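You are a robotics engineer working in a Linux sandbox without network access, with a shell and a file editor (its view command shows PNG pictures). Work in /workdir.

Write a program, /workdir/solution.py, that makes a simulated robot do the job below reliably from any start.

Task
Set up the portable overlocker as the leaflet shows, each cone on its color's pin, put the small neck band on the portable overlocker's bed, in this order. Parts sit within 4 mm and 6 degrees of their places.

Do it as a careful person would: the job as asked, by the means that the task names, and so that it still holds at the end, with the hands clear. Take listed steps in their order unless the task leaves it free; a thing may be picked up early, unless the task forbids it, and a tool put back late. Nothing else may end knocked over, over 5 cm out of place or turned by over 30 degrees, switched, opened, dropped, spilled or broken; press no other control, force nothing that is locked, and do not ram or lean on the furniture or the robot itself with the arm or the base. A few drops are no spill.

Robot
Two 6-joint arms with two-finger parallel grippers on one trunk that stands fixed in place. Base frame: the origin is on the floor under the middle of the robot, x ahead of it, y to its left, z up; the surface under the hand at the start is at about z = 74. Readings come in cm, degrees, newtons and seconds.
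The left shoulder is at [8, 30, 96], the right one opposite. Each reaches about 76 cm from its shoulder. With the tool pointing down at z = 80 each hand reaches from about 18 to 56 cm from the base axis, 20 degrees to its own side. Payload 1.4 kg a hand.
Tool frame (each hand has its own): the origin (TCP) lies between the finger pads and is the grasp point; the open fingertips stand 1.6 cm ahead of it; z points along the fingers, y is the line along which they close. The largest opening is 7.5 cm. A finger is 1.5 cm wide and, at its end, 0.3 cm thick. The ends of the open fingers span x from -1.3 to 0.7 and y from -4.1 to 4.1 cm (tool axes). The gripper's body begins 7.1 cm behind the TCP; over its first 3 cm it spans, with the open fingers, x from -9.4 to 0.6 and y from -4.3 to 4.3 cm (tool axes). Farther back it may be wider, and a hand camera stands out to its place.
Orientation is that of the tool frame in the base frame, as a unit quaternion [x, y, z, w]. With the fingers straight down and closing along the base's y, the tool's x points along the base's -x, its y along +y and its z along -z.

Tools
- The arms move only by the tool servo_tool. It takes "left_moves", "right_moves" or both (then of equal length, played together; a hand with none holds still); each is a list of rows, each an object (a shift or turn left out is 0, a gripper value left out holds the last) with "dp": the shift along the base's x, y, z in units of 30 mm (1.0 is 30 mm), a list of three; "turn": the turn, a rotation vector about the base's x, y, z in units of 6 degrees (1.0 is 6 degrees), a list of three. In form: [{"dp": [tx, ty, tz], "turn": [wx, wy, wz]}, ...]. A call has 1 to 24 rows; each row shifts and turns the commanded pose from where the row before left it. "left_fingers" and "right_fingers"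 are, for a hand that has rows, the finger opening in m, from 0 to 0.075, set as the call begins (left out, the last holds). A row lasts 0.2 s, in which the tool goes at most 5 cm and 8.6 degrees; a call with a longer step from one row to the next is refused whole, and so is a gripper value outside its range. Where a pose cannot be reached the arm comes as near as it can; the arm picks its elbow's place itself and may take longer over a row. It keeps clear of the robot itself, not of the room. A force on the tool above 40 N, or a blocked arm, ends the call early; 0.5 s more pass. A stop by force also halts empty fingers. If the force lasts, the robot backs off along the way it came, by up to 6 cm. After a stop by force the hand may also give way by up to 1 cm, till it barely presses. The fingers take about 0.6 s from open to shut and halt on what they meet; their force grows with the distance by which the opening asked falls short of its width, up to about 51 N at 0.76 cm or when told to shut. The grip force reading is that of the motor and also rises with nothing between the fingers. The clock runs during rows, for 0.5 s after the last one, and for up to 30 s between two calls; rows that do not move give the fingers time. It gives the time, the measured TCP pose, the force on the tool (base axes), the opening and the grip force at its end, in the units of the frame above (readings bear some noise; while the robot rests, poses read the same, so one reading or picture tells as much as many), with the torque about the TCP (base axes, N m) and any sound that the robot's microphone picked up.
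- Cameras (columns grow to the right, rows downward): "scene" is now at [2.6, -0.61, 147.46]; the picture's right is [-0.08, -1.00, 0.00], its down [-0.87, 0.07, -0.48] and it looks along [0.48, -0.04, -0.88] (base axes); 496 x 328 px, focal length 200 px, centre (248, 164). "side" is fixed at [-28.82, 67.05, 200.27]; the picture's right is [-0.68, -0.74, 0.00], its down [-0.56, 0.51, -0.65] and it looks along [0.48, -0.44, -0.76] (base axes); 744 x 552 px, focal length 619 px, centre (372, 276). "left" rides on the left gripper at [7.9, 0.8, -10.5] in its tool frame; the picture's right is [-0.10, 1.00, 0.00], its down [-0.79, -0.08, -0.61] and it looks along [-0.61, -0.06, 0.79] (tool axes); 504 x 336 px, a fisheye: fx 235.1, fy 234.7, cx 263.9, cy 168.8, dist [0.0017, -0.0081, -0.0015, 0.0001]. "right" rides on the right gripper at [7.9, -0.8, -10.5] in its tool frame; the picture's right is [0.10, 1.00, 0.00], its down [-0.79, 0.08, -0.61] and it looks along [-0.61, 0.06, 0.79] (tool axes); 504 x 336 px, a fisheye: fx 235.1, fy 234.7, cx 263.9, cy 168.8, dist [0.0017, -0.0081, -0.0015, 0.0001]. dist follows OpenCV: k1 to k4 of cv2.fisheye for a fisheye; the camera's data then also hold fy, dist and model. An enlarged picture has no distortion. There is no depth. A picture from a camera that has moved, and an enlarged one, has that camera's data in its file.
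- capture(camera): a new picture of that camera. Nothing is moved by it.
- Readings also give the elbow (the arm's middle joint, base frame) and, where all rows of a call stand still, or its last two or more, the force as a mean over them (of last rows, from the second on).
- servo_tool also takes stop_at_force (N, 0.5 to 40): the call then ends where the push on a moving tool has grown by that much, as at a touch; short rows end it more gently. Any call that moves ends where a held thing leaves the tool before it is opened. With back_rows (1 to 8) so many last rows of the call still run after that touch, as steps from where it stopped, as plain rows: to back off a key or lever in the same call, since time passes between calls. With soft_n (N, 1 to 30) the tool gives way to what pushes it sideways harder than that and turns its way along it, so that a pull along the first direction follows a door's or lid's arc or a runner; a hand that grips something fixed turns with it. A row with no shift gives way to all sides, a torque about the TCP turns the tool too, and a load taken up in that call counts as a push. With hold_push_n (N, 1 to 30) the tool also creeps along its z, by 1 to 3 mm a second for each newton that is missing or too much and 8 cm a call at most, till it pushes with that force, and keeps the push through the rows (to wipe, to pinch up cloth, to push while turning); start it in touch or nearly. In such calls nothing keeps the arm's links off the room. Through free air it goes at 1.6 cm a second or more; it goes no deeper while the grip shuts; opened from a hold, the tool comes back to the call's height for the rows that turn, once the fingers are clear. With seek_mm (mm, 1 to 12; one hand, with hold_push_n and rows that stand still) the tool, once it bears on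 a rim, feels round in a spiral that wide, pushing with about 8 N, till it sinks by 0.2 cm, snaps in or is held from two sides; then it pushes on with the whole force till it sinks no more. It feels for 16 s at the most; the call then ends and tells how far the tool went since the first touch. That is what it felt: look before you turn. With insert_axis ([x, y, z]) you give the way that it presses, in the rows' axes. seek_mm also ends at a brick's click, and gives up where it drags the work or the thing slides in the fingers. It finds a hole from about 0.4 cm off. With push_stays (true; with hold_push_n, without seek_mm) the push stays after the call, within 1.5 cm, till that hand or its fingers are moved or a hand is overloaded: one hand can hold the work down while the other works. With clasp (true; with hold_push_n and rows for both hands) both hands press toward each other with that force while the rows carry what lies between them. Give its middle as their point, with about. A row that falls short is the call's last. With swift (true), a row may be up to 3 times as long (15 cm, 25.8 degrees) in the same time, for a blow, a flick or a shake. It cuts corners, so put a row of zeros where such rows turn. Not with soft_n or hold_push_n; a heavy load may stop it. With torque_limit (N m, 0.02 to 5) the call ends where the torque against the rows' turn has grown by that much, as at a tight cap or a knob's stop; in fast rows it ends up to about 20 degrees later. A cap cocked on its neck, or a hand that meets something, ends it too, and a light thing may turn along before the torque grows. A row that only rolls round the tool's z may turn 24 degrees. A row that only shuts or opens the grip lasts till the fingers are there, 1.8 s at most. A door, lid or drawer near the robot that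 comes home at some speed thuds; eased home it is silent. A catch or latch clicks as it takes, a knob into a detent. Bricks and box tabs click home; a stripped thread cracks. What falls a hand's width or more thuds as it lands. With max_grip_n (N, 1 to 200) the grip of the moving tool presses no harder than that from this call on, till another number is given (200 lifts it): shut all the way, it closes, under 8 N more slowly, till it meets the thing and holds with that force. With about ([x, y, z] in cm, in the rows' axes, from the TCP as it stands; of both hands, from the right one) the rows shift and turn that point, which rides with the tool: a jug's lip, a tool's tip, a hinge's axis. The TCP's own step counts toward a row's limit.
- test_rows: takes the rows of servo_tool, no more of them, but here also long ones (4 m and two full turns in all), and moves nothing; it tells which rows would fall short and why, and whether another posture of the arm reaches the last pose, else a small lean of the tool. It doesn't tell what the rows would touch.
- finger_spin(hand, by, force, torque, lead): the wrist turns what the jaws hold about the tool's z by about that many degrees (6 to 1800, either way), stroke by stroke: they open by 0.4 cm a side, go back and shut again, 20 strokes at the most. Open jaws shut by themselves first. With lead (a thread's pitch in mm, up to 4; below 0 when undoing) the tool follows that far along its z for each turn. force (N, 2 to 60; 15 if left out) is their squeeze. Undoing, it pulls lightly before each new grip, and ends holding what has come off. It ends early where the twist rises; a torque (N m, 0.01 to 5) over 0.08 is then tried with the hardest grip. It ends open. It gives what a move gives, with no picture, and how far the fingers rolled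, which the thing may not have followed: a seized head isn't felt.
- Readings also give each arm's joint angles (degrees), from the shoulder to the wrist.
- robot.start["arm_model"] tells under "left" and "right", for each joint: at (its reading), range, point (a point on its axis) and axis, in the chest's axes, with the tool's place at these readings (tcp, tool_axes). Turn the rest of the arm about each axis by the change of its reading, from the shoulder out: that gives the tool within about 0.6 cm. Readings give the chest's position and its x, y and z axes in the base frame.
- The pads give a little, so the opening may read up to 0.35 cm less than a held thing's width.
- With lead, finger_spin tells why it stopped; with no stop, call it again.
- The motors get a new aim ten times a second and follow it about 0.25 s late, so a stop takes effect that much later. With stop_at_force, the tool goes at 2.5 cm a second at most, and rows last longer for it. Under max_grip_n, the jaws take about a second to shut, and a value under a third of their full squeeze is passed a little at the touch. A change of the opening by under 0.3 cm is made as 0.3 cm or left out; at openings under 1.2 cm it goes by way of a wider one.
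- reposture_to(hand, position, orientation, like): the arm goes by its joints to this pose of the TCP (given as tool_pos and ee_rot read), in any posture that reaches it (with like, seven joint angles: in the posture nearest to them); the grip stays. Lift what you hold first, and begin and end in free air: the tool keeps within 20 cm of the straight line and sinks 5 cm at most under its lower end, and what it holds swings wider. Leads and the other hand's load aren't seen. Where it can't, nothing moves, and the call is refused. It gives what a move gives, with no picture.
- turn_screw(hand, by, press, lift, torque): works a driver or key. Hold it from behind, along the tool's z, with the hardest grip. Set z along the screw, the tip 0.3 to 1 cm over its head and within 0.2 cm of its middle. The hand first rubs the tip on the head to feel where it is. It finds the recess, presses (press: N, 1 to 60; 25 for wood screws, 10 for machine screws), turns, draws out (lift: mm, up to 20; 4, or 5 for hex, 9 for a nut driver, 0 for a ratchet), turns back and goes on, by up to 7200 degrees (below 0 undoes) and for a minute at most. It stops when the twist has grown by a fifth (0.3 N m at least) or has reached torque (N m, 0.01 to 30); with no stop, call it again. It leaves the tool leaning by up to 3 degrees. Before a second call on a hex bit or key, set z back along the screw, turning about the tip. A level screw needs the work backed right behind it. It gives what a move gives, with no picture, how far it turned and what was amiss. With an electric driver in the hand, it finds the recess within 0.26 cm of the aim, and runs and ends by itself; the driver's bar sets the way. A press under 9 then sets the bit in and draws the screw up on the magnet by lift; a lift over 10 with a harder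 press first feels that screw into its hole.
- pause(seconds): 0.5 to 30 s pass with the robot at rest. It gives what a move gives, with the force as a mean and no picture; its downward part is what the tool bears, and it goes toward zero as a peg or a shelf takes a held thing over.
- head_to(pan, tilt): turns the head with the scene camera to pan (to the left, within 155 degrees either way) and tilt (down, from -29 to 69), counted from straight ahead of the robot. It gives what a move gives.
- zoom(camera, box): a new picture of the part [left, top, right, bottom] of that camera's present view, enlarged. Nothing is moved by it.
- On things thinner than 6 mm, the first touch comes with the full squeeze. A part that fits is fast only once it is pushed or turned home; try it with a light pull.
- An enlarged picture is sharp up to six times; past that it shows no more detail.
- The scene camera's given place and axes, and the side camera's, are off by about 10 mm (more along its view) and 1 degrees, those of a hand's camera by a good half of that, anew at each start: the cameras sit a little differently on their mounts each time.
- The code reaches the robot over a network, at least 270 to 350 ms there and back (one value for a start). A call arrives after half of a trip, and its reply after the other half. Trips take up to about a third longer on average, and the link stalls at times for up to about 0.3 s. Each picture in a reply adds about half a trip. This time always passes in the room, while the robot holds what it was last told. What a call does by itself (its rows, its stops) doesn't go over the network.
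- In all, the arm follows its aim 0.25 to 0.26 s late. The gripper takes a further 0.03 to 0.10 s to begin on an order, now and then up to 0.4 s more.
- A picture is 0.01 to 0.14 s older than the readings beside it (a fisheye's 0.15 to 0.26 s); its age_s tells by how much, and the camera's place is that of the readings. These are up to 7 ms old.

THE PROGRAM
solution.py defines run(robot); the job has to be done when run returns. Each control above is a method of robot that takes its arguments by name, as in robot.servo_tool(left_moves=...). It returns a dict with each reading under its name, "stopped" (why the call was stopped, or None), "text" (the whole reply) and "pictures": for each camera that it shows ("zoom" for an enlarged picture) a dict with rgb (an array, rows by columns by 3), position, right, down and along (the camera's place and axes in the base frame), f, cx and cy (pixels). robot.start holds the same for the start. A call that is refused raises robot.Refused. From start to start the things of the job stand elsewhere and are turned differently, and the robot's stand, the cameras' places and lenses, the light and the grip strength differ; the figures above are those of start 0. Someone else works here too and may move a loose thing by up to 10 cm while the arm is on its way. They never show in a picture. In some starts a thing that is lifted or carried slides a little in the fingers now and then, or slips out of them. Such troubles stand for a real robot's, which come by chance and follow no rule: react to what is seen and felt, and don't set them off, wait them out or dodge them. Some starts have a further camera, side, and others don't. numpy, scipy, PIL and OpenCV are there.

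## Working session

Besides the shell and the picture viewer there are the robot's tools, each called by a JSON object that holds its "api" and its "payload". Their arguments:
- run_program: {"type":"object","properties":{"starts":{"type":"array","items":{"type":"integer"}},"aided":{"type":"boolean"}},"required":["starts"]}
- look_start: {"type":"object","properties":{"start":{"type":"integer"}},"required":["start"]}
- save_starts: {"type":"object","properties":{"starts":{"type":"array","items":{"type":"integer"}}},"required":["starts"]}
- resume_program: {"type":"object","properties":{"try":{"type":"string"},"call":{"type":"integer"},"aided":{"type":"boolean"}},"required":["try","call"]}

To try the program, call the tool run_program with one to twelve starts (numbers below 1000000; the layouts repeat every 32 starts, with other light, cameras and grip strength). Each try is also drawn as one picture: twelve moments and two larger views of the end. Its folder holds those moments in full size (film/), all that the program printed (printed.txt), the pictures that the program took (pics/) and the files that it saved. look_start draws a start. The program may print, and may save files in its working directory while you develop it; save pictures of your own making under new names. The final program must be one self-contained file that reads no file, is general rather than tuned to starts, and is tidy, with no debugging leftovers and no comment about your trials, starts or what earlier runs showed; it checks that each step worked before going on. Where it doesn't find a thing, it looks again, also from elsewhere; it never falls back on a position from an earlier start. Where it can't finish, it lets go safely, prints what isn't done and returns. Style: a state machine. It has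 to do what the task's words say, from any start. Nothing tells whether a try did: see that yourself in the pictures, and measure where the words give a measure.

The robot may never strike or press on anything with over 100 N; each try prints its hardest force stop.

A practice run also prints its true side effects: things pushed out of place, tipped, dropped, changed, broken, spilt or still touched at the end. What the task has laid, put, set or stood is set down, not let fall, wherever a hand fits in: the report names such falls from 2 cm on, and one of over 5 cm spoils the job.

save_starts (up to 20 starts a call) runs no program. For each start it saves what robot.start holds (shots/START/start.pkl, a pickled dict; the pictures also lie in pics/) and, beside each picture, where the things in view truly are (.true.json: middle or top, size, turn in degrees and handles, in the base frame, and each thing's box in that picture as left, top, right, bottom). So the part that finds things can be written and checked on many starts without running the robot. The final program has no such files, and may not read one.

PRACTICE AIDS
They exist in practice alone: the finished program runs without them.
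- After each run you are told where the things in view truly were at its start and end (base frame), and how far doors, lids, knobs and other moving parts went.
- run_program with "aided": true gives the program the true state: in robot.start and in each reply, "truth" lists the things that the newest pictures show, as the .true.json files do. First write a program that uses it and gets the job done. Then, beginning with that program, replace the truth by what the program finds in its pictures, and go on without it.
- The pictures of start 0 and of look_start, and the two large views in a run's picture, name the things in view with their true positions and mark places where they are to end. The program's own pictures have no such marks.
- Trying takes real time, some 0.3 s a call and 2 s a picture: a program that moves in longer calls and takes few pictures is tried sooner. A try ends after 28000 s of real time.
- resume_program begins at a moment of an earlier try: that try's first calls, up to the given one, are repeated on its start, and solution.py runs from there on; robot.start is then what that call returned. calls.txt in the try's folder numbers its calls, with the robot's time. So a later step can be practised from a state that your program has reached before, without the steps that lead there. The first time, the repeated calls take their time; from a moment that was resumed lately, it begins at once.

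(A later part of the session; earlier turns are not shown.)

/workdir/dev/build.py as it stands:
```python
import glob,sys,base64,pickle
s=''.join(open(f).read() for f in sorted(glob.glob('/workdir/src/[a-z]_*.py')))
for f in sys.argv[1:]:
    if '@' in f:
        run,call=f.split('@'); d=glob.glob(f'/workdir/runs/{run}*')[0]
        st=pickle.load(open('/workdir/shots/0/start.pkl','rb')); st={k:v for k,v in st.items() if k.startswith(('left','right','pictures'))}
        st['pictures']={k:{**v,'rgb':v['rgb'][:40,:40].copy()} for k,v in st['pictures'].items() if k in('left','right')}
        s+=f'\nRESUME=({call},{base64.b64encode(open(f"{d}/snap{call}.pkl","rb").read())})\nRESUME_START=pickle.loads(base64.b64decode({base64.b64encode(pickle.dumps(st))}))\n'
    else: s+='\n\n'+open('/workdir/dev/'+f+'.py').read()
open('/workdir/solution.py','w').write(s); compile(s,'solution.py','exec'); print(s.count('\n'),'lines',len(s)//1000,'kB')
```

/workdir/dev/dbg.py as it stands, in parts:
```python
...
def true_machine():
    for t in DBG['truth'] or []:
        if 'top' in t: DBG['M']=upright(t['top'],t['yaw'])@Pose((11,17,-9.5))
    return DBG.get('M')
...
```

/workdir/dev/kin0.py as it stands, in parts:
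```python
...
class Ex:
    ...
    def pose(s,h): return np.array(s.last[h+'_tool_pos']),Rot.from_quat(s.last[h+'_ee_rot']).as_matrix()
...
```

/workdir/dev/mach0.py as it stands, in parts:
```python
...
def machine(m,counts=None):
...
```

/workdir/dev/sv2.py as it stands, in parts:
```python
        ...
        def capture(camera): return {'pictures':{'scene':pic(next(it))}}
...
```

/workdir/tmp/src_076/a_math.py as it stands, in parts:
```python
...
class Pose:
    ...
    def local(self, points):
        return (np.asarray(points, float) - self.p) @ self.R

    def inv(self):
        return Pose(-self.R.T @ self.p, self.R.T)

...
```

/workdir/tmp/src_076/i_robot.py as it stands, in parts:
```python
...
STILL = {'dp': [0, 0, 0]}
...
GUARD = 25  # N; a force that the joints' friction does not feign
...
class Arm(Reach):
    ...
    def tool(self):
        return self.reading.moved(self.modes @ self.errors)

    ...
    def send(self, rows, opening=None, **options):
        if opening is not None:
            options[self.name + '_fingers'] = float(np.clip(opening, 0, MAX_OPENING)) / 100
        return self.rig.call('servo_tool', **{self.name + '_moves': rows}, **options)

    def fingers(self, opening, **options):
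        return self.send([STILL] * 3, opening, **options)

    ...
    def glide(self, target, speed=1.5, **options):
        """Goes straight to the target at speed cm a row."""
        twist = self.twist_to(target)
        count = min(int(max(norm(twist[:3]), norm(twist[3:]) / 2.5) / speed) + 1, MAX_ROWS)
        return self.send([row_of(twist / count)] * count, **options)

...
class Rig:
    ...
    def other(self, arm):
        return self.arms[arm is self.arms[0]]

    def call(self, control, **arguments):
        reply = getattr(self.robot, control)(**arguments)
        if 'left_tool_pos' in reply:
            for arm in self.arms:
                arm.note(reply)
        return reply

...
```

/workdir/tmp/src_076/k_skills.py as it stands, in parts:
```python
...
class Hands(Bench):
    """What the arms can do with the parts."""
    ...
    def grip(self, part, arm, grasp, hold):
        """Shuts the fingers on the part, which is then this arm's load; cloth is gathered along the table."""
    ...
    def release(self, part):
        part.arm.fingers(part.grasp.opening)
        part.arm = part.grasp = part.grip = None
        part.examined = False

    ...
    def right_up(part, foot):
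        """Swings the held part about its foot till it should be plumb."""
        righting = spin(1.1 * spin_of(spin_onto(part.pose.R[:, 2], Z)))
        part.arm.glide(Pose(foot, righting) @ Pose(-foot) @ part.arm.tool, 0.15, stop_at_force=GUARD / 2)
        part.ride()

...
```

```bash
cd /workdir; cat dev/x_mid.py; awk '{print}' runs/076_start201/calls.txt | sed -n 505,600p | tr '\n' ';'; sed -n 65,81p src/d_models.py
```

```text
_init2=Job.__init__
def init2(self,robot):
    class Fake: start=MID_START
    _init(self,Fake); self.robot=self.hands.rig.robot=robot
    for k in MID_DONE:
        s,p=self.steps[k],self.hands.parts[k]; s.part=p; p.seat=s.seat; p.pose=Pose((0,0,-100))
    for k in MID_HANDLED: self.hands.parts[k].handled=True
    self.step=self.steps[MID_HANDLED[0]]
    def start(self):
        self.hands.rig.call('pause',seconds=0.5); return State.SURVEY
    Job.start=start
Job.__init__=init2
505 857.4 s capture;506 858.9 s pause;507 859.3 s capture;508 862.3 s servo_tool;509 866.9 s servo_tool;510 871.1 s servo_tool;511 871.4 s capture;512 872.9 s pause;513 873.2 s capture;514 874.0 s capture;515 875.5 s pause;516 875.8 s capture;517 881.8 s servo_tool;518 882.1 s capture;519 882.6 s zoom;520 883.1 s zoom;521 883.6 s zoom;522 885.7 s servo_tool;523 886.7 s servo_tool;524 887.0 s capture;525 888.5 s pause;526 888.9 s capture;527 889.4 s capture;528 889.9 s zoom;529 890.4 s zoom;530 890.9 s zoom;531 893.0 s servo_tool;532 894.0 s servo_tool;533 895.0 s servo_tool;534 899.5 s servo_tool;535 899.8 s capture;536 900.3 s zoom;537 900.9 s zoom;538 903.0 s servo_tool;539 903.3 s capture;540 903.8 s zoom;541 904.4 s zoom;542 906.3 s servo_tool;543 906.6 s capture;544 907.2 s zoom;545 907.7 s zoom;546 910.0 s servo_tool;547 912.9 s pause;548 913.2 s capture;549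 913.7 s zoom;550 914.3 s zoom;551 916.2 s servo_tool;552 918.4 s servo_tool;553 918.7 s capture;554 919.3 s zoom;555 919.8 s zoom;556 922.1 s servo_tool;557 922.5 s capture;558 923.0 s zoom;559 923.5 s zoom;560 925.5 s servo_tool;561 925.8 s capture;562 926.3 s zoom;563 926.9 s zoom;564 928.8 s servo_tool;565 929.1 s capture;566 929.6 s zoom;567 930.2 s zoom;568 932.1 s servo_tool;569 933.9 s servo_tool;570 936.7 s pause;571 937.1 s capture;572 937.6 s zoom;573 938.2 s zoom;574 940.2 s servo_tool;575 942.2 s servo_tool;576 942.6 s capture;577 943.1 s zoom;578 943.7 s zoom;579 946.5 s servo_tool;580 946.8 s capture;581 947.3 s zoom;582 947.9 s zoom;583 949.8 s servo_tool;584 950.1 s capture;585 950.6 s zoom;586 951.1 s zoom;587 953.4 s servo_tool;588 956.2 s pause;589 956.5 s capture;590 957.1 s zoom;591 957.6 s zoom;592 959.7 s servo_tool;593 961.7 s servo_tool;594 962.1 s capture;595 962.6 s zoom;596 963.2 s zoom;597 965.8 s servo_tool;598 966.2 s capture;599 966.7 s zoom;600 967.2 s zoom;def tree_shapes():
    return [Lathe(0, 0, [(0.01, 0), (0.1, 0.3)], 'metal', step=0.15, core=(0.38, 0.38)),
            Box((-0.49, 0.49), (-0.49, 0.49), (0.3, 3.4), 0.05, 'metal', foot=0, step=0.15),
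            Lathe(0, 0, [(0.45, 3.4), (0.45, 13.9)], 'metal', 0.5, foot=0),
            Lathe(0, 0, [(0.74, 13.9), (0.74, 16.1)], 'grey'),
            Lathe(0, 0, [(0.3, 16.1), (0.3, 27.4)], 'metal', 0.3, foot=0),
            Box((-13.2, 13.2), (-0.7, 0.7), (27.4, 28.4), 0.25, 'pale', foot=1),
            Box((-12.7, 12.7), (-0.1, 0.1), (26.4, 27.4), weight=0)]


def block_shapes():
    """The block that the tree stands in at first, in the tree's frame."""
    return [Box((-2, 2), (-2, 2), (0, 3.2), weight=0)]


def band_shapes():
    return [Box((-8.2, 8.2), (-3.45, 3.45), (0, 0.22), 0, 'grey', foot=1)]
```

```bash
cd /workdir; sed -n 430,505p runs/076_start201/calls.txt | tr '\n' ';'; cat >/tmp/lean.py <<'E'
_sl=Hands.see_lean
def see_lean(self,part,foot,w):
    r=_sl(self,part,foot,w)
    t=[x for x in DBG['truth'] or [] if x['name']=='thread tree']; M=true_machine()
    say('LEAN held' if part.arm else 'LEAN free',f'{r:.2f}','seen',np.degrees(self.machine.pose.R.T@part.pose.R[:,2])[:2],'true',[(M.local(x['centre']),x['tilt']) for x in t])
    return r
Hands.see_lean=see_lean
E
cp /tmp/lean.py dev/x_lean.py
```

```text
430 716.6 s zoom;431 717.0 s zoom;432 717.5 s zoom;433 718.0 s zoom;434 718.6 s zoom;435 722.0 s servo_tool;436 726.5 s servo_tool;437 726.8 s capture;438 730.0 s servo_tool;439 730.4 s capture;440 731.9 s pause;441 732.2 s capture;442 734.6 s servo_tool;443 737.0 s servo_tool;444 738.7 s servo_tool;445 739.0 s capture;446 743.0 s servo_tool;447 746.5 s servo_tool;448 746.8 s capture;449 748.3 s servo_tool;450 749.3 s servo_tool;451 749.6 s capture;452 751.1 s pause;453 751.4 s capture;454 752.8 s servo_tool;455 753.8 s servo_tool;456 758.3 s servo_tool;457 760.3 s servo_tool;458 765.4 s servo_tool;459 767.4 s servo_tool;460 769.0 s servo_tool;461 771.0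 s servo_tool;462 771.4 s capture;463 772.9 s pause;464 773.2 s capture;465 773.8 s zoom;466 778.4 s servo_tool;467 778.7 s capture;468 779.2 s zoom;469 779.7 s zoom;470 780.2 s zoom;471 780.7 s zoom;472 781.2 s zoom;473 781.6 s zoom;474 803.5 s servo_tool;475 806.9 s servo_tool;476 807.2 s capture;477 810.0 s servo_tool;478 810.4 s capture;479 812.6 s servo_tool;480 814.6 s servo_tool;481 816.9 s servo_tool;482 822.5 s servo_tool;483 824.3 s servo_tool;484 824.6 s zoom;485 825.1 s capture;486 828.7 s servo_tool;487 829.1 s capture;488 830.5 s pause;489 830.8 s capture;490 833.0 s servo_tool;491 837.2 s servo_tool;492 840.7 s servo_tool;493 841.0 s capture;494 842.5 s pause;495 842.9 s capture;496 846.1 s servo_tool;497 847.1 s servo_tool;498 847.4 s capture;499 848.9 s pause;500 849.2 s capture;501 851.4 s servo_tool;502 853.4 s servo_tool;503 855.1 s servo_tool;504 857.1 s servo_tool;505 857.4 s capture;
```

```bash
cd /workdir; python dev/build.py dbg x_lean
```

```text
2991 lines 153 kB
```

{"api": "run_program", "payload": {"starts": [201], "aided": true}}

```text
start 201: the program ran to its end; ended at 1170 s after 740 calls; force stops 0; side effects: none; picture: runs/077_start201/film.png
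truly, at the start (base frame, cm): cone holder middle [22.5, 37.8, 76.5], turned 90.0 degrees; thread cone middle [57.1, 36.5, 79.6], turned -113.0 degrees; cone holder middle [22.5, 29.2, 76.5], turned 90.0 degrees; thread cone middle [37.5, 38.0, 80.4], turned 90.0 degrees; cone holder middle [27.2, 46.3, 75.7], turned 73.0 degrees; thread cone middle [46.5, 38.0, 80.4], turned 90.0 degrees; cone holder middle [29.5, 29.2, 76.5], turned 90.0 degrees; thread cone middle [37.5, 29.0, 80.4], turned 90.0 degrees; thread tree middle [48.6, -37.2, 89.0], turned 2.0 degrees; bed extension middle [48.0, -22.3, 78.4], turned -88.0 degrees; trim catcher middle [48.3, -30.5, 76.8], turned 2.0 degrees; small neck band middle [26.5, -24.3, 74.2], its own corners [[23.0, -32.2, 74.1], [29.6, -32.3, 74.1], [29.9, -32.2, 74.2], [23.3, -32.2, 74.3]], 55% lying open; portable overlocker's bed top [26.7, 1.7, 83.5], turned 0.0 degrees; cone board middle [35.0, 33.5, 75.1], turned -90.0 degrees; fittings board middle [48.3, -29.5, 76.0], turned -88.0 degrees; orange shorts middle [47.5, -49.5, 78.2], its own corners (two of the hem, then the upper outer ends) [[42.7, -46.7, 74.1], [46.1, -55.1, 74.1], [51.3, -51.9, 74.4], [51.2, -47.0, 74.1]], the middle of its top edge [54.9, -47.5, 74.2], 19% lying open
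truly, at the end (base frame, cm): cone holder middle [25.5, 18.6, 79.2], turned 62.0 degrees; thread cone middle [25.6, 18.4, 83.5], turned -153.0 degrees; cone holder middle [32.5, 18.6, 79.2], turned 120.0 degrees; thread cone middle [32.6, 18.7, 83.5], turned 55.0 degrees; cone holder middle [43.0, 18.7, 79.2], turned 34.0 degrees; thread cone middle [42.9, 18.6, 83.5], turned 61.0 degrees; cone holder middle [50.0, 18.7, 79.2], turned 6.0 degrees; thread cone middle [50.0, 18.7, 83.5], turned 72.0 degrees; thread tree middle [37.6, 18.7, 91.7], turned 0.0 degrees; bed extension middle [24.5, 1.6, 79.8], turned 0.0 degrees; trim catcher middle [47.4, -11.2, 77.2], turned 180.0 degrees; small neck band middle [27.4, 1.1, 84.2], its own corners [[24.0, -6.6, 83.6], [30.6, -6.2, 83.6], [30.4, -6.6, 83.7], [23.7, -6.5, 83.7]], 52% lying open; portable overlocker's bed top [26.7, 1.7, 83.5], turned 0.0 degrees
all done
real 828s, cpu 131s, 740 calls, 442 MB
```

```bash
cd /workdir; d=$(ls -d runs/077*); sed -n '/PLAN thread tree/,/PLAN neck/p' $d/log.txt | cut -c1-210
```

```text
[479|794|478] == PLAN thread tree 3.9 right w1.4 [ 49.42 -36.81  74.7 ] 0.4(t60 h3) 0.7(t60 h0) via [ 34.  -20.   82.8] 0/0 air 
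[479|794|478] == APPROACH thread tree
[482|821|484] learn right q0.00 n8 
[482|821|484] refit thread tree q0.70 at [ 11.28 -57.25   1.12] t2.0 y2.8 d1.18/1.3 err [ 0.1  -0.92  0.31] true tilt 1 yaw 2.0
[482|821|484] == GRASP thread tree
[484|824|486] learn right q0.00 n9 
[484|824|486] refit thread tree q0.80 at [ 11.28 -57.04   1.17] t1.9 y4.0 d0.22/1.2 err [ 0.09 -0.77  0.36] true tilt 1 yaw 2.0
[486|829|487] grip 1.33 of 1.4
[490|839|492] BARE 1.0 [([47.6, -29.3, 76.0], 0)]
[493|841|494] learn right q0.00 n5 
[493|841|494] refit thread tree q0.75 at [ 11.15 -57.44   7.09] t1.1 y6.3 d0.33/2.9 err [-0.18 -0.98  0.59] true tilt 2 yaw 3.0
[493|841|494] == CARRY thread tree
[495|846|497] refit thread tree q0.78 at [ -4.56 -38.93   8.65] t0.6 y1.1 d0.16/0.4 err [-0.32 -0.48  0.25] true tilt 3 yaw -2.0
[495|846|497] == HAND_OVER thread tree
[500|856|503] learn left q0.00 n16 
[500|856|503] refit thread tree q0.75 at [ -4.52 -38.77   8.31] t1.8 y-2.3 d0.38/3.6 err [ 0.13 -0.38 -0.09] true tilt 3 yaw -2.0
[505|862|507] learn left q0.00 n0 
[505|862|507] refit thread tree q0.71 at [ -4.64 -38.63   8.33] t2.4 y-2.3 d0.18/0.7 err [ 0.15 -0.36 -0.08] true tilt 3 yaw -2.0
[507|866|509] grip 1.4 of 1.45
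[512|872|513] learn left q0.00 n0 
[512|872|513] refit thread tree q0.69 at [ -4.83 -38.16   8.06] t3.7 y-2.0 d0.37/1.3 err [ 0.23 -0.27 -0.07] true tilt 3 yaw -2.0
[513|875|515] == PLAN thread tree 0.6 left w1.45 [ 33.38 -19.    82.06] None 0.6(t77 h-60) final  
[513|875|515] == CARRY thread tree
[518|886|523] refit thread tree q0.75 at [ 0.   -0.29  8.93] t0.2 y0.6 d0.10/0.1 err [ 0.14 -0.27  0.03] true tilt 1 yaw 0.0
[518|886|523] == SEAT thread tree
[529|902|537] refit thread tree q0.81 at [-0.05 -0.29  8.89] t0.8 y1.2 d0.07/1.0 err [-0.02  0.01 -0.01] true tilt 1 yaw 0.0
[542|918|552] refit thread tree q0.81 at [-0.04 -0.04  7.82] t0.3 y0.6 d0.07/0.2 err [ 0.04 -0.02  0.02] true tilt 0 yaw 0.0
[545|928|560] lower F3 from [0.03 0.01 3.54] h -0.18 [ 0.46 -0.46] [-2.  1.  8.]
[550|930|566] refit thread tree q0.88 at [-0.   -0.01  3.49] t1.0 y0.6 d0.01/2.4 err [-0.09 -0.06 -0.01] true tilt 1 yaw 0.0
[550|930|566] LEAN held 1.00 seen [ 0.05 -1.  ] true [(array([ 0.1, -0.2, 17.7]), 1)]
[556|936|577] refit thread tree q0.88 at [-0.   -0.01  3.49] t0.6 y0.7 d0.01/0.5 err [-0.04 -0.06 -0.01] true tilt 1 yaw 0.0
[556|936|577] LEAN held 0.63 seen [-0.14 -0.61] true [(array([ 0. , -0.1, 17.7]), 1)]
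[562|941|585] refit thread tree q0.89 at [-0.02  0.02  3.48] t0.4 y0.2 d0.03/0.2 err [-0.12  0.01 -0.02] true tilt 0 yaw 0.0
[562|941|585] LEAN held 0.40 seen [-0.4  -0.03] true [(array([ 0. ,  0. , 17.7]), 0)]
[568|946|594] refit thread tree q0.88 at [-0.02  0.05  3.5 ] t0.3 y0.2 d0.05/0.3 err [-0.05 -0.04  0.  ] true tilt 0 yaw 0.0
[568|946|594] LEAN held 0.29 seen [0.29 0.04] true [(array([ 0.1,  0.1, 17.7]), 0)]
[575|955|601] refit thread tree q0.81 at [0.   0.05 3.49] t1.1 y0.6 d0.05/0.9 err [-0.04  0.02 -0.01] true tilt 1 yaw 0.0
[575|955|601] LEAN free 1.06 seen [ 1.05 -0.12] true [(array([ 0.3,  0. , 17.7]), 1)]
[577|960|604] grip 1.44 of 1.45
[582|962|610] refit thread tree q0.81 at [-0.03  0.03  3.5 ] t1.8 y0.5 d0.04/0.8 err [ 0.02 -0.06 -0.01] true tilt 2 yaw 0.0
[582|962|610] LEAN held 1.80 seen [1.8  0.05] true [(array([ 0.4,  0.1, 17.7]), 2)]
[588|968|620] refit thread tree q0.90 at [-0.04  0.    3.48] t0.2 y0.4 d0.04/0.3 err [ 0.01 -0.01 -0.02] true tilt 0 yaw 0.0
[588|968|621] LEAN held 0.22 seen [-0.22 -0.06] true [(array([-0.1,  0. , 17.7]), 0)]
[595|976|628] refit thread tree q0.81 at [-0.05 -0.01  3.51] t3.0 y0.7 d0.05/3.2 err [-0.04  0.02 -0.01] true tilt 3 yaw 0.0
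[595|976|628] LEAN free 3.00 seen [2.46 1.71] true [(array([ 0.6,  0.4, 17.7]), 3)]
[597|982|631] grip 1.44 of 1.45
[602|984|638] refit thread tree q0.80 at [-0.03  0.01  3.5 ] t2.9 y0.7 d0.04/0.1 err [ 0.04  0.04 -0.02] true tilt 3 yaw 0.0
[602|984|639] LEAN held 2.90 seen [2.33 1.74] true [(array([ 0.5,  0.4, 17.7]), 3)]
[608|991|650] refit thread tree q0.83 at [-0.02  0.02  3.52] t0.2 y0.8 d0.03/0.2 err [-0.04 -0.02  0.02] true tilt 0 yaw 0.0
[608|991|650] LEAN held 0.24 seen [-0.09  0.22] true [(array([ 0. ,  0.1, 17.7]), 0)]
[615|1000|657] refit thread tree q0.79 at [ 0.02 -0.02  3.53] t1.8 y0.8 d0.04/1.6 err [-0.09 -0.07  0.02] true tilt 2 yaw 0.0
[615|1000|657] LEAN free 1.85 seen [-0.04  1.85] true [(array([ 0.1,  0.5, 17.7]), 2)]
[617|1005|660] grip 1.4 of 1.45
[622|1007|667] refit thread tree q0.81 at [-0.04  0.02  3.52] t1.5 y0.6 d0.05/0.6 err [-0.03 -0.02  0.02] true tilt 2 yaw 0.0
[622|1007|667] LEAN held 1.49 seen [-0.37  1.44] true [(array([-0.1,  0.4, 17.7]), 2)]
[628|1013|678] refit thread tree q0.78 at [-0.07  0.06  3.52] t0.4 y0.2 d0.09/0.1 err [-0.04 -0.05  0.02] true tilt 1 yaw -1.0
[628|1013|678] LEAN held 0.36 seen [0.11 0.35] true [(array([ 0. ,  0.2, 17.7]), 1)]
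[634|1018|687] refit thread tree q0.87 at [-0.04  0.05  3.53] t0.2 y0.2 d0.07/0.2 err [-0.03  0.01  0.03] true tilt 0 yaw 0.0
[634|1018|687] LEAN held 0.17 seen [ 0.04 -0.16] true [(array([ 0. ,  0. , 17.7]), 0)]
[641|1027|694] refit thread tree q0.85 at [-0.01  0.05  3.52] t2.7 y0.7 d0.06/2.6 err [-0.01 -0.02  0.01] true tilt 3 yaw 0.0
[641|1027|694] LEAN free 2.70 seen [-0.03 -2.7 ] true [(array([ 0. , -0.6, 17.7]), 3)]
[643|1033|697] grip 1.4 of 1.45
[648|1035|704] refit thread tree q0.85 at [-0.03  0.04  3.5 ] t2.7 y0.2 d0.05/0.4 err [-0.12 -0.03 -0.02] true tilt 3 yaw 0.0
[648|1035|704] LEAN held 2.69 seen [ 0.05 -2.69] true [(array([ 0.1, -0.6, 17.7]), 3)]
[654|1041|714] refit thread tree q0.87 at [-0.01  0.05  3.5 ] t0.5 y0.3 d0.05/0.4 err [-0.06 -0.06  0.  ] true tilt 0 yaw 0.0
[654|1041|714] LEAN held 0.49 seen [-0.22 -0.44] true [(array([ 0. ,  0. , 17.7]), 0)]
[660|1047|723] refit thread tree q0.83 at [0.   0.05 3.5 ] t0.1 y0.2 d0.05/0.1 err [-0.08 -0.03  0.  ] true tilt 0 yaw 0.0
[660|1047|723] LEAN held 0.13 seen [0.08 0.1 ] true [(array([ 0.1,  0.1, 17.7]), 0)]
[667|1055|729] refit thread tree q0.78 at [-0.03  0.    3.52] t1.4 y0.5 d0.04/1.3 err [-0.03 -0.05  0.02] true tilt 2 yaw 0.0
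[667|1055|729] LEAN free 1.40 seen [-0.01  1.4 ] true [(array([ 0. ,  0.4, 17.7]), 2)]
[669|1060|731] grip 1.4 of 1.45
[674|1062|736] refit thread tree q0.79 at [-0.02 -0.    3.54] t1.6 y0.6 d0.05/0.5 err [-0.1  -0.03  0.04] true tilt 2 yaw 0.0
[674|1062|736] LEAN held 1.59 seen [0.51 1.51] true [(array([ 0.2,  0.4, 17.7]), 2)]
[680|1068|745] refit thread tree q0.87 at [-0.08  0.06  3.51] t0.1 y0.6 d0.10/0.2 err [ 0.   -0.02  0.01] true tilt 0 yaw 0.0
[680|1068|745] LEAN held 0.11 seen [-0.08  0.08] true [(array([-0.1,  0.1, 17.7]), 0)]
[687|1077|751] refit thread tree q0.80 at [0.02 0.03 3.48] t0.4 y0.6 d0.04/0.3 err [ 0.03  0.01 -0.02] true tilt 0 yaw 0.0
[687|1077|751] LEAN free 0.39 seen [-0.38 -0.08] true [(array([-0.1,  0. , 17.7]), 0)]
[688|1081|752] == CHECK thread tree
[692|1083|755] refit thread tree q0.93 at [-0.09 -0.02  3.46] t0.3 y0.9 d0.12/0.7 err [ 0.07 -0.01 -0.04] true tilt 0 yaw 0.0
[701|1093|761] survey M [37.69 19.22 74.  ] 0.8 lost [] heaps 3
[701|1093|762] == PLAN neck band 2.4 right w0.6 [ 27.02 -23.48  74.33] 0.9(t9 h97) 1.5(t10 h91) final  
```

```bash
cd /workdir; for d in runs/072* runs/076* runs/077*; do python - $d <<'E'
import sys
L=[l.split() for l in open(sys.argv[1]+'/calls.txt') if l[0].isdigit()]
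t=[float(l[1]) for l in L]
print(sys.argv[1],[L[i][0] for i in range(1,len(L)) if L[i][3]=='pause' and 2.6<t[i]-t[i-1]<3.3])
E
done; sed -n '/^class Arm/,$p' src/i_robot.py; sed -n 1,45p src/f_parts.py
```

```text
runs/072_start192 ['533', '547', '561', '575']
runs/072_start193 []
runs/072_start194 ['469', '493', '520']
runs/072_start195 ['544', '570', '590', '604']
runs/072_start196 ['486', '509', '523']
runs/072_start197 ['541']
runs/076_start198 ['514', '534']
runs/076_start199 ['478', '500']
runs/076_start200 ['504']
runs/076_start201 ['547', '570', '588', '602', '616', '640', '654', '677', '691', '709']
runs/076_start202 ['487', '501', '519', '537', '563', '586', '600']
runs/076_start203 ['525', '551', '565', '579', '597', '617']
runs/077_start201 ['570', '590', '610', '636', '662', '682']
class Arm(Reach):
    """An arm with its gripper and camera."""

    def __init__(self, rig, name, side):
        super().__init__(side)
        self.rig, self.name, self.joints = rig, name, None
        self.note(rig.robot.start)
        self.mount = self.given_mount = self.reading.inv() @ Picture(rig.robot.start['pictures'][name]).given
        self.white, self.calibrated = None, False
        self.exit = None  # the pose to which the hand draws back from close quarters

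    def note(self, reply):
        """Takes over the readings; what was learnt of the last posture fades as the arm leaves it."""
        turn = Rotation.from_quat(reply[self.name + '_ee_rot']).as_matrix()
        self.reading = Pose(reply[self.name + '_tool_pos'], turn)
        self.opening = reply[self.name + '_opening']
        before, self.joints = self.joints, joints_for(self.side, self.reading.p, self.reading.R)[0][0]
        if before is not None and norm(self.joints - before) > 0.15:
            fading = np.ones(len(self.errors))
            fading[-6:] = 0.97 * np.exp(-norm(self.joints - before) / 30)
            self.errors = self.errors * fading
            self.doubt = self.doubt * np.outer(fading, fading) + np.diag(1 - fading ** 2)

    @property
    def modes(self):
        return Posture(self.side, self.joints).error_modes()[0]

    @property
    def tool(self):
        return self.reading.moved(self.modes @ self.errors)

    def bodies(self):
        """The hand, and the links with the camera, where they are now."""
        centres, radii = self.balls(self.joints, self.opening)
        chosen = np.r_[:len(LINK_RADII), -5:0]
        return [Body(hand_shapes(round(self.opening, 1)), self.tool), Body([Balls(centres[0, chosen], radii[chosen])])]

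    def send(self, rows, opening=None, **options):
        if opening is not None:
            options[self.name + '_fingers'] = float(np.clip(opening, 0, MAX_OPENING)) / 100
        return self.rig.call('servo_tool', **{self.name + '_moves': rows}, **options)

    def fingers(self, opening, **options):
        return self.send([STILL] * 3, opening, **options)

    def follow(self, path, speed):
        """Runs along joint waypoints at about speed cm a row, slower at ends and bends; tells if the hand arrived."""
        fine = np.vstack([a + np.outer(np.arange(50) / 50, b - a) for a, b in zip(path, path[1:])] + [path[-1]])
        posture = Posture(self.side, fine)
        turns = np.linalg.norm(spin_of(posture.R[1:] @ posture.R[:-1].transpose(0, 2, 1)), axis=1)
        shifts, bending = np.linalg.norm(np.diff(posture.p, axis=0), axis=1), np.abs(np.diff(fine[:, :3], axis=0)).max(1)
        steps = np.max([shifts, turns / 2, bending / 1.8], axis=0) / speed
        done = np.cumsum(steps) - steps / 2
        legs = np.diff(posture.p[::50], axis=0)
        bends = [done[50 * k] for k in range(1, len(legs)) if angle_between(legs[k - 1], legs[k]) > 40]
        steps = steps / np.clip(np.sqrt(np.abs(done[:, None] - [0, *bends, steps.sum()]).min(1) / 1.5), 0.35, 1)
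        clock = np.r_[0, np.cumsum(steps)]
        ticks = np.linspace(0, clock[-1], int(clock[-1]) + 2)[1:]
        posture = Posture(self.side, np.array([np.interp(ticks, clock, column) for column in fine.T]).T)
        poses = [Pose(p, R) for p, R in zip(posture.p, posture.R)]
        for batch in np.array_split(np.arange(len(poses)), -(-len(poses) // MAX_ROWS)):
            stops = [self.reading] + [poses[k] for k in batch]
            reply = self.send([row_of(a.twist_to(b)) for a, b in zip(stops, stops[1:])])
            miss = self.reading.twist_to(stops[-1])
            if reply['stopped']:
                reached = np.argmin([norm(pose.p - self.reading.p) for pose in stops])
                self.exit = stops[max(reached - 3, 0)].moved(self.modes @ self.errors)
            if reply['stopped'] or norm(miss[:3]) > 1.5 or norm(miss[3:]) > 4:
                return False
        return True

    def posture_for(self, target):
        """The joint readings at which the true tool is at the target."""
        joints, room = self.joints_to(target.p[None], target.R[None])
        if room[0] < -2:
            raise Setback('out of reach of the %s arm' % self.name)
        return joints[0]

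    def twist_to(self, target):
        """The change of the reading that brings the true tool to the target."""
        posture = Posture(self.side, self.posture_for(target))
        return self.reading.twist_to(Pose(posture.p[0], posture.R[0]))

    def glide(self, target, speed=1.5, **options):
        """Goes straight to the target at speed cm a row."""
        twist = self.twist_to(target)
        count = min(int(max(norm(twist[:3]), norm(twist[3:]) / 2.5) / speed) + 1, MAX_ROWS)
        return self.send([row_of(twist / count)] * count, **options)

    def settle(self, target):
        """Glides to the target, and again while the hand lies off; tells if it got there."""
        for _ in range(3):
            if self.glide(target, stop_at_force=GUARD)['stopped']:
                return False
            if norm(self.tool.p - target.p) < 0.2:
                break
        return norm(self.tool.p - target.p) < 0.7

    def creep(self, depth, push):
        """Sinks till the hand bears on something with this push, or by about depth."""
        floor, sunk = self.tool.p[2] - depth, np.inf
        while sunk > 0.1 and self.tool.p[2] > floor:
            before = self.tool.p[2]
            count = int(np.clip((before - floor) / (CREEP * push), 6, MAX_ROWS))
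            self.send([STILL] * count, hold_push_n=push, insert_axis=[0, 0, -1])
            sunk = before - self.tool.p[2]

    def picture(self):
        """A picture of the hand's camera, taken when the arm has come to rest."""
        place = self.reading(self.given_mount.p)
        for _ in range(4):
            picture = Picture(self.rig.call('capture', camera=self.name)['pictures'][self.name], self.white)
            if norm(picture.given.p - place) < 0.08:
                break
            place = picture.given.p
            self.rig.call('pause', seconds=0.5)
        picture.blockers = [self.bodies()[0], *self.rig.other(self).bodies()]
        self.place(picture)
        return picture

    def close_up(self, picture, point, half):
        """An enlargement round a point of the picture that was just taken."""
        centre = np.clip(picture.project(point), half, np.array(picture.free.shape[::-1]) - half)
        enlarged = Picture(self.rig.enlarged(self.name, centre - half, 2 * half), picture.white)
        enlarged.blockers = list(picture.blockers)
        self.place(enlarged)
        return enlarged

    def place(self, picture):
        """Gives a picture that was taken in the present posture its true place."""
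        picture.pose = (picture.given @ self.given_mount.inv()).moved(self.modes @ self.errors) @ self.mount
        picture.blockers[0] = self.bodies()[0]

    def find_mount(self, picture):
        """Finds from the fingers' outline where the camera truly sits; tells how well that fitted."""
        picture.pose, blockers, picture.blockers = self.given_mount, picture.blockers, []
        fit = fit_pose(Body(finger_edges(self.opening)), [picture], spread(0.55, 0.4), pivot=self.given_mount.p)
        picture.blockers = blockers
        return fit.quality, fit.pose.inv() @ self.given_mount

    def learn(self, picture, landmark, others):
        """Corrects the error modes by how a body of known place lies in the hand's picture; a poor fit widens the doubt."""
        modes, tool, best, needed = self.modes, self.tool, None, 0.3
        for doubt in (self.doubt, self.doubt + 0.08 * np.eye(len(self.doubt))):
            span = modes @ doubt @ modes.T
            unsure = np.trace(span[:3, :3]) > 0.15 or np.trace(span[3:, 3:]) > 0.8
            fit = fit_pose(landmark, [picture], span, others, tool.p, search=unsure)
            if fit.quality > needed and fit.agreed > (35 if unsure else 25):
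                best = fit, doubt, span
            if fit.quality > 0.6:
                break
            needed = max(fit.quality + 0.1, 0.35)
        if not best:
            return 0.0
        fit, doubt, span = best
        link = doubt @ modes.T
        self.errors = self.errors + link @ np.linalg.solve(span, tool.twist_to(landmark.pose @ fit.pose.inv() @ tool))
        self.doubt = doubt - link @ fit.information @ np.linalg.solve(np.eye(6) + span @ fit.information, link.T)
        self.place(picture)
        return fit.quality


class Rig:
    """The robot's arms and its scene camera."""

    def __init__(self, robot):
        self.robot = robot
        self.arms = [Arm(self, 'left', 1), Arm(self, 'right', -1)]
        self.askew = Pose()  # the scene camera's true pose in its given one
        self.view = None  # its last whole picture

    def other(self, arm):
        return self.arms[arm is self.arms[0]]

    def call(self, control, **arguments):
        reply = getattr(self.robot, control)(**arguments)
        if 'left_tool_pos' in reply:
            for arm in self.arms:
                arm.note(reply)
        return reply

    def enlarged(self, camera, corner, size):
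        return self.call('zoom', camera=camera, box=[float(v) for v in np.r_[corner, corner + size]])['pictures']['zoom']

    def place(self, picture):
        """Gives a picture of the scene camera its true place, and the arms that stand in its way."""
        picture.pose = picture.given @ self.askew
        picture.blockers = [body for arm in self.arms for body in arm.bodies()]
        return picture

    def close_up(self, point):
        """The scene camera's sharpest picture round a point."""
        size = np.array(self.view.free.shape[::-1])
        corner = np.clip(self.view.project(point) - size / 12, 0, size * 5 / 6)
        return self.place(Picture(self.enlarged('scene', corner, size / 6)))

    def panorama(self, points):
        """One sharp picture of the scene camera that holds these points, put together from enlarged ones."""
        whole = self.view = self.place(Picture(self.call('capture', camera='scene')['pictures']['scene']))
        pixels, size = whole.project(points), np.array(whole.free.shape[::-1])
        low, high = np.clip(pixels.min(0), 0, size), np.clip(pixels.max(0), 0, size)
        tile = size / PANORAMA_SCALE
        counts = np.clip(np.ceil((high - low) / tile - 0.1), 1, PANORAMA_SCALE).astype(int)
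        corner = np.clip((low + high - counts * tile) / 2, 0, size - counts * tile)
        tiles = [[self.enlarged('scene', corner + tile * (column, row), tile) for column in range(counts[0])]
                 for row in range(counts[1])]
        rgb = np.vstack([np.hstack([exposed_like(whole, t) for t in row]) for row in tiles])
        return self.place(Picture({**tiles[0][0], 'rgb': rgb}))


# --------------------------------------------------------------------------- how each thing is taken

SHUT = 0.12  # fingers closer than this hold nothing
BOX_FALLS = (90 * X, 180 * X, 90 * Y)  # on its side, on its top, on its end


class Grasp:
    """A tool pose in a part's frame; the fingers meet it at width and come with gap to spare on each side.

    Its cost counts always, its sway only when the part is seated with it. One that tips lets a leaning part down as it opens.
    With a shy one the hand, as it leaves, keeps out of the part's play.
    """

    def __init__(self, spot, R, width, cost, gap=1.0, finger_point=(-0.1, 0, 1.1), sway=0.0, tips=False, shy=False):
        self.pose = Pose(spot - R @ finger_point, R)
        self.width, self.cost, self.sway, self.tips, self.shy = width, cost, sway, tips, shy
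        self.opening = min(width + 2 * gap, MAX_OPENING)

    def holds(self, opening):
        return max(self.width - 0.8, SHUT) < opening < self.width + 0.8

    def at(self, pose):
        """The same grasp as it truly came about."""
        other = copy(self)
        other.pose = pose
        return other


class Kind:
    """What all parts of one sort have in common.

    It is known by the shape that shows most of its colour; falls are the turns by which it may lie otherwise than upright.
    A part with a stand cannot stand upright without it; one that is let go with its lean falls upright.
    A holed one has nothing but two holes in its underside to tell that from its top.
    Its play is the shapes that it may sweep in its seat.
    """

    def __init__(self, shapes, turns, grasps, lift, squeeze, showy=0, falls=(), lean=None, stand=None, play=None,
                 soft=False, holed=False):
        self.body, self.grasps, self.lift, self.squeeze, self.play = Body(shapes), grasps, lift, squeeze, play
        self.round, self.boxy, self.stand, self.soft, self.holed = turns > 2, falls is BOX_FALLS, stand, soft, holed
        self.symmetries = about(2, np.arange(turns) * 360 / turns)
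        low, high = self.body.bounds()
```

```bash
cd /workdir; cat >dev/x_rel.py <<'E'
def overlay(*a,**k): pass
def tru(self):
    t=self.rig.robot.capture(camera='scene').get('truth'); DBG['truth']=t; M=true_machine()
    return [(M.local(x['centre'])[:2],x['tilt']) for x in t if x['name']=='thread tree']
def stand_plumb(self, part, foot):
    arm, witness, grasp, hold = part.arm, self.rig.other(part.arm), part.grasp, None
    for k in range(TRIALS):
        v=VARIANTS[k%len(VARIANTS)]
        if hold:
            arm.glide(part.pose @ hold, 0.3, stop_at_force=GUARD / 2)
            part.kind.squeeze=v.get('grip',45)
            self.grip(part, arm, grasp, hold)
        if v.get('before'): arm.fingers(0,max_grip_n=v['before'])
        for n in range(4):
            if self.see_lean(part, foot, witness) < 0.35:
                break
            self.right_up(part, foot)
        hold = part.grip.inv(); t0=part.pose.tilt; p0=arm.tool.p
        for f in v.get('soften',()):
            r=arm.fingers(0,max_grip_n=f); say('soft',f,r[arm.name+'_grasp_force'],arm.opening)
        if v.get('stage'):
            arm.send([STILL]*8,arm.opening+v['stage']); say('stage',arm.opening)
        self.release(part)
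        self.rig.call('pause', seconds=2.0)
        say('TRIAL',v,f'n{n} from {t0:.2f} -> {self.see_lean(part, foot, witness):.2f}',arm.tool.p-p0)
    raise SystemExit
Hands.stand_plumb=stand_plumb
VARIANTS=[dict(before=3,grip=3),dict(soften=(10,2)),dict(grip=3,stage=.3),dict(stage=.3)]; TRIALS=20
E
python dev/build.py dbg x_lean x_rel 077@513
```

```text
3024 lines 26398 kB
```

{"api": "resume_program", "payload": {"try": "077_start201", "call": 513, "aided": true}}

```text
start 201: the program ran to its end; ended at 1419 s after 457 calls; force stops 0; side effects: none; picture: runs/078_start201/film.png
truly, at the start (base frame, cm): cone holder middle [22.5, 37.8, 76.5], turned 90.0 degrees; thread cone middle [57.1, 36.5, 79.6], turned -113.0 degrees; cone holder middle [22.5, 29.2, 76.5], turned 90.0 degrees; thread cone middle [37.5, 38.0, 80.4], turned 90.0 degrees; cone holder middle [27.2, 46.3, 75.7], turned 73.0 degrees; thread cone middle [46.5, 38.0, 80.4], turned 90.0 degrees; cone holder middle [29.5, 29.2, 76.5], turned 90.0 degrees; thread cone middle [37.5, 29.0, 80.4], turned 90.0 degrees; thread tree middle [48.6, -37.2, 89.0], turned 2.0 degrees; bed extension middle [48.0, -22.3, 78.4], turned -88.0 degrees; trim catcher middle [48.3, -30.5, 76.8], turned 2.0 degrees; small neck band middle [26.5, -24.3, 74.2], its own corners [[23.0, -32.2, 74.1], [29.6, -32.3, 74.1], [29.9, -32.2, 74.2], [23.3, -32.2, 74.3]], 55% lying open; portable overlocker's bed top [26.7, 1.7, 83.5], turned 0.0 degrees; cone board middle [35.0, 33.5, 75.1], turned -90.0 degrees; fittings board middle [48.3, -29.5, 76.0], turned -88.0 degrees; orange shorts middle [47.5, -49.5, 78.2], its own corners (two of the hem, then the upper outer ends) [[42.7, -46.7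, 74.1], [46.1, -55.1, 74.1], [51.3, -51.9, 74.4], [51.2, -47.0, 74.1]], the middle of its top edge [54.9, -47.5, 74.2], 19% lying open
truly, at the end (base frame, cm): cone holder middle [25.5, 18.6, 79.2], turned 62.0 degrees; thread cone middle [25.6, 18.4, 83.5], turned -153.0 degrees; cone holder middle [32.5, 18.6, 79.2], turned 120.0 degrees; thread cone middle [32.6, 18.7, 83.5], turned 55.0 degrees; cone holder middle [43.0, 18.7, 79.2], turned 34.0 degrees; thread cone middle [42.9, 18.6, 83.5], turned 61.0 degrees; cone holder middle [50.0, 18.7, 79.2], turned 6.0 degrees; thread cone middle [50.0, 18.7, 83.5], turned 72.0 degrees; thread tree middle [37.7, 18.7, 91.7], turned 0.0 degrees; bed extension middle [24.6, 1.6, 79.8], turned 0.0 degrees; trim catcher middle [47.4, -11.2, 77.2], turned 180.0 degrees; small neck band middle [26.5, -24.3, 74.2], its own corners [[23.0, -32.2, 74.1], [29.6, -32.3, 74.1], [29.9, -32.2, 74.2], [23.3, -32.2, 74.3]], 55% lying open; portable overlocker's bed top [26.7, 1.7, 83.5], turned 0.0 degrees; portable overlocker middle [38.5, 4.5, 86.7], turned 0.0 degrees; cone board middle [35.0, 33.5, 75.1], turned -90.0 degrees; grey cardigan middle [49.5, 55.9, 76.8], its own corners (two of the hem, then the upper outer ends) [[50.3, 63.3, 74.3], [56.5, 48.0, 74.3], [49.4, 50.4, 74.5], [43.8, 56.1, 74.2]], the middle of its top edge [55.3, 58.6, 74.2], 16% lying open
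real 840s, cpu 57s, 970 calls, 266 MB
```

```bash
cd /workdir; d=$(ls -d runs/078*); grep -a "TRIAL\|soft \|stage \|SETB\|STOP" $d/log.txt | cut -c1-210
```

```text
[566|947|392] TRIAL {'before': 3, 'grip': 3} n1 from 0.31 -> 2.68 [-0.02  0.19 -0.31]
[580|965|411] soft 10 11.7 1.44
[581|967|412] soft 2 5.7 1.48
[588|973|417] TRIAL {'soften': (10, 2)} n1 from 0.33 -> 1.25 [ 0.12 -0.   -0.04]
[602|992|439] stage 1.76
[609|998|443] TRIAL {'grip': 3, 'stage': 0.3} n1 from 0.03 -> 0.13 [ 0.04  0.02 -0.1 ]
[617|1010|453] stage 1.72
[624|1016|458] TRIAL {'stage': 0.3} n0 from 0.18 -> 2.83 [0.1  0.03 0.02]
[645|1042|481] TRIAL {'before': 3, 'grip': 3} n1 from 0.14 -> 1.65 [0.11 0.   0.01]
[665|1064|504] soft 10 11.9 1.4
[666|1066|506] soft 2 6.0 1.4
[673|1072|511] TRIAL {'soften': (10, 2)} n2 from 0.16 -> 0.18 [0.   0.01 0.  ]
[681|1085|521] stage 1.72
[688|1091|526] TRIAL {'grip': 3, 'stage': 0.3} n0 from 0.16 -> 2.70 [-0.01 -0.01 -0.01]
[702|1110|545] stage 1.68
[709|1116|550] TRIAL {'stage': 0.3} n1 from 0.21 -> 1.63 [-0.12 -0.1   0.04]
[736|1146|576] TRIAL {'before': 3, 'grip': 3} n2 from 0.21 -> 2.50 [-0.04  0.01 -0.02]
[750|1164|596] soft 10 12.3 1.4
[751|1165|597] soft 2 6.3 1.4
[758|1172|604] TRIAL {'soften': (10, 2)} n1 from 0.15 -> 2.09 [-0.02 -0.04 -0.01]
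[778|1196|632] stage 1.76
[785|1202|637] TRIAL {'grip': 3, 'stage': 0.3} n2 from 0.30 -> 0.11 [ 0.01 -0.    0.02]
[793|1214|647] stage 1.72
[800|1220|652] TRIAL {'stage': 0.3} n0 from 0.29 -> 0.10 [-0.    0.    0.01]
[815|1238|667] TRIAL {'before': 3, 'grip': 3} n0 from 0.13 -> 1.04 [-0.05 -0.06  0.03]
[835|1260|691] soft 10 12.5 1.44
[836|1262|692] soft 2 6.1 1.44
[843|1268|698] TRIAL {'soften': (10, 2)} n2 from 0.22 -> 0.12 [ 0.   -0.01 -0.  ]
[857|1286|717] stage 1.76
[864|1292|721] TRIAL {'grip': 3, 'stage': 0.3} n1 from 0.29 -> 1.01 [-0.02 -0.   -0.02]
[878|1310|739] stage 1.72
[885|1316|742] TRIAL {'stage': 0.3} n1 from 0.23 -> 0.14 [0.05 0.03 0.02]
[900|1335|757] TRIAL {'before': 3, 'grip': 3} n0 from 0.18 -> 2.69 [-0.    0.01  0.01]
[914|1353|776] soft 10 12.0 1.44
[915|1354|778] soft 2 6.1 1.48
[922|1360|783] TRIAL {'soften': (10, 2)} n1 from 0.24 -> 2.54 [-0.    0.02  0.02]
[942|1386|815] stage 1.76
[949|1392|820] TRIAL {'grip': 3, 'stage': 0.3} n2 from 0.16 -> 2.70 [-0.05 -0.01  0.07]
[963|1411|836] stage 1.72
[970|1418|840] TRIAL {'stage': 0.3} n1 from 0.10 -> 0.12 [0.1  0.01 0.17]
```

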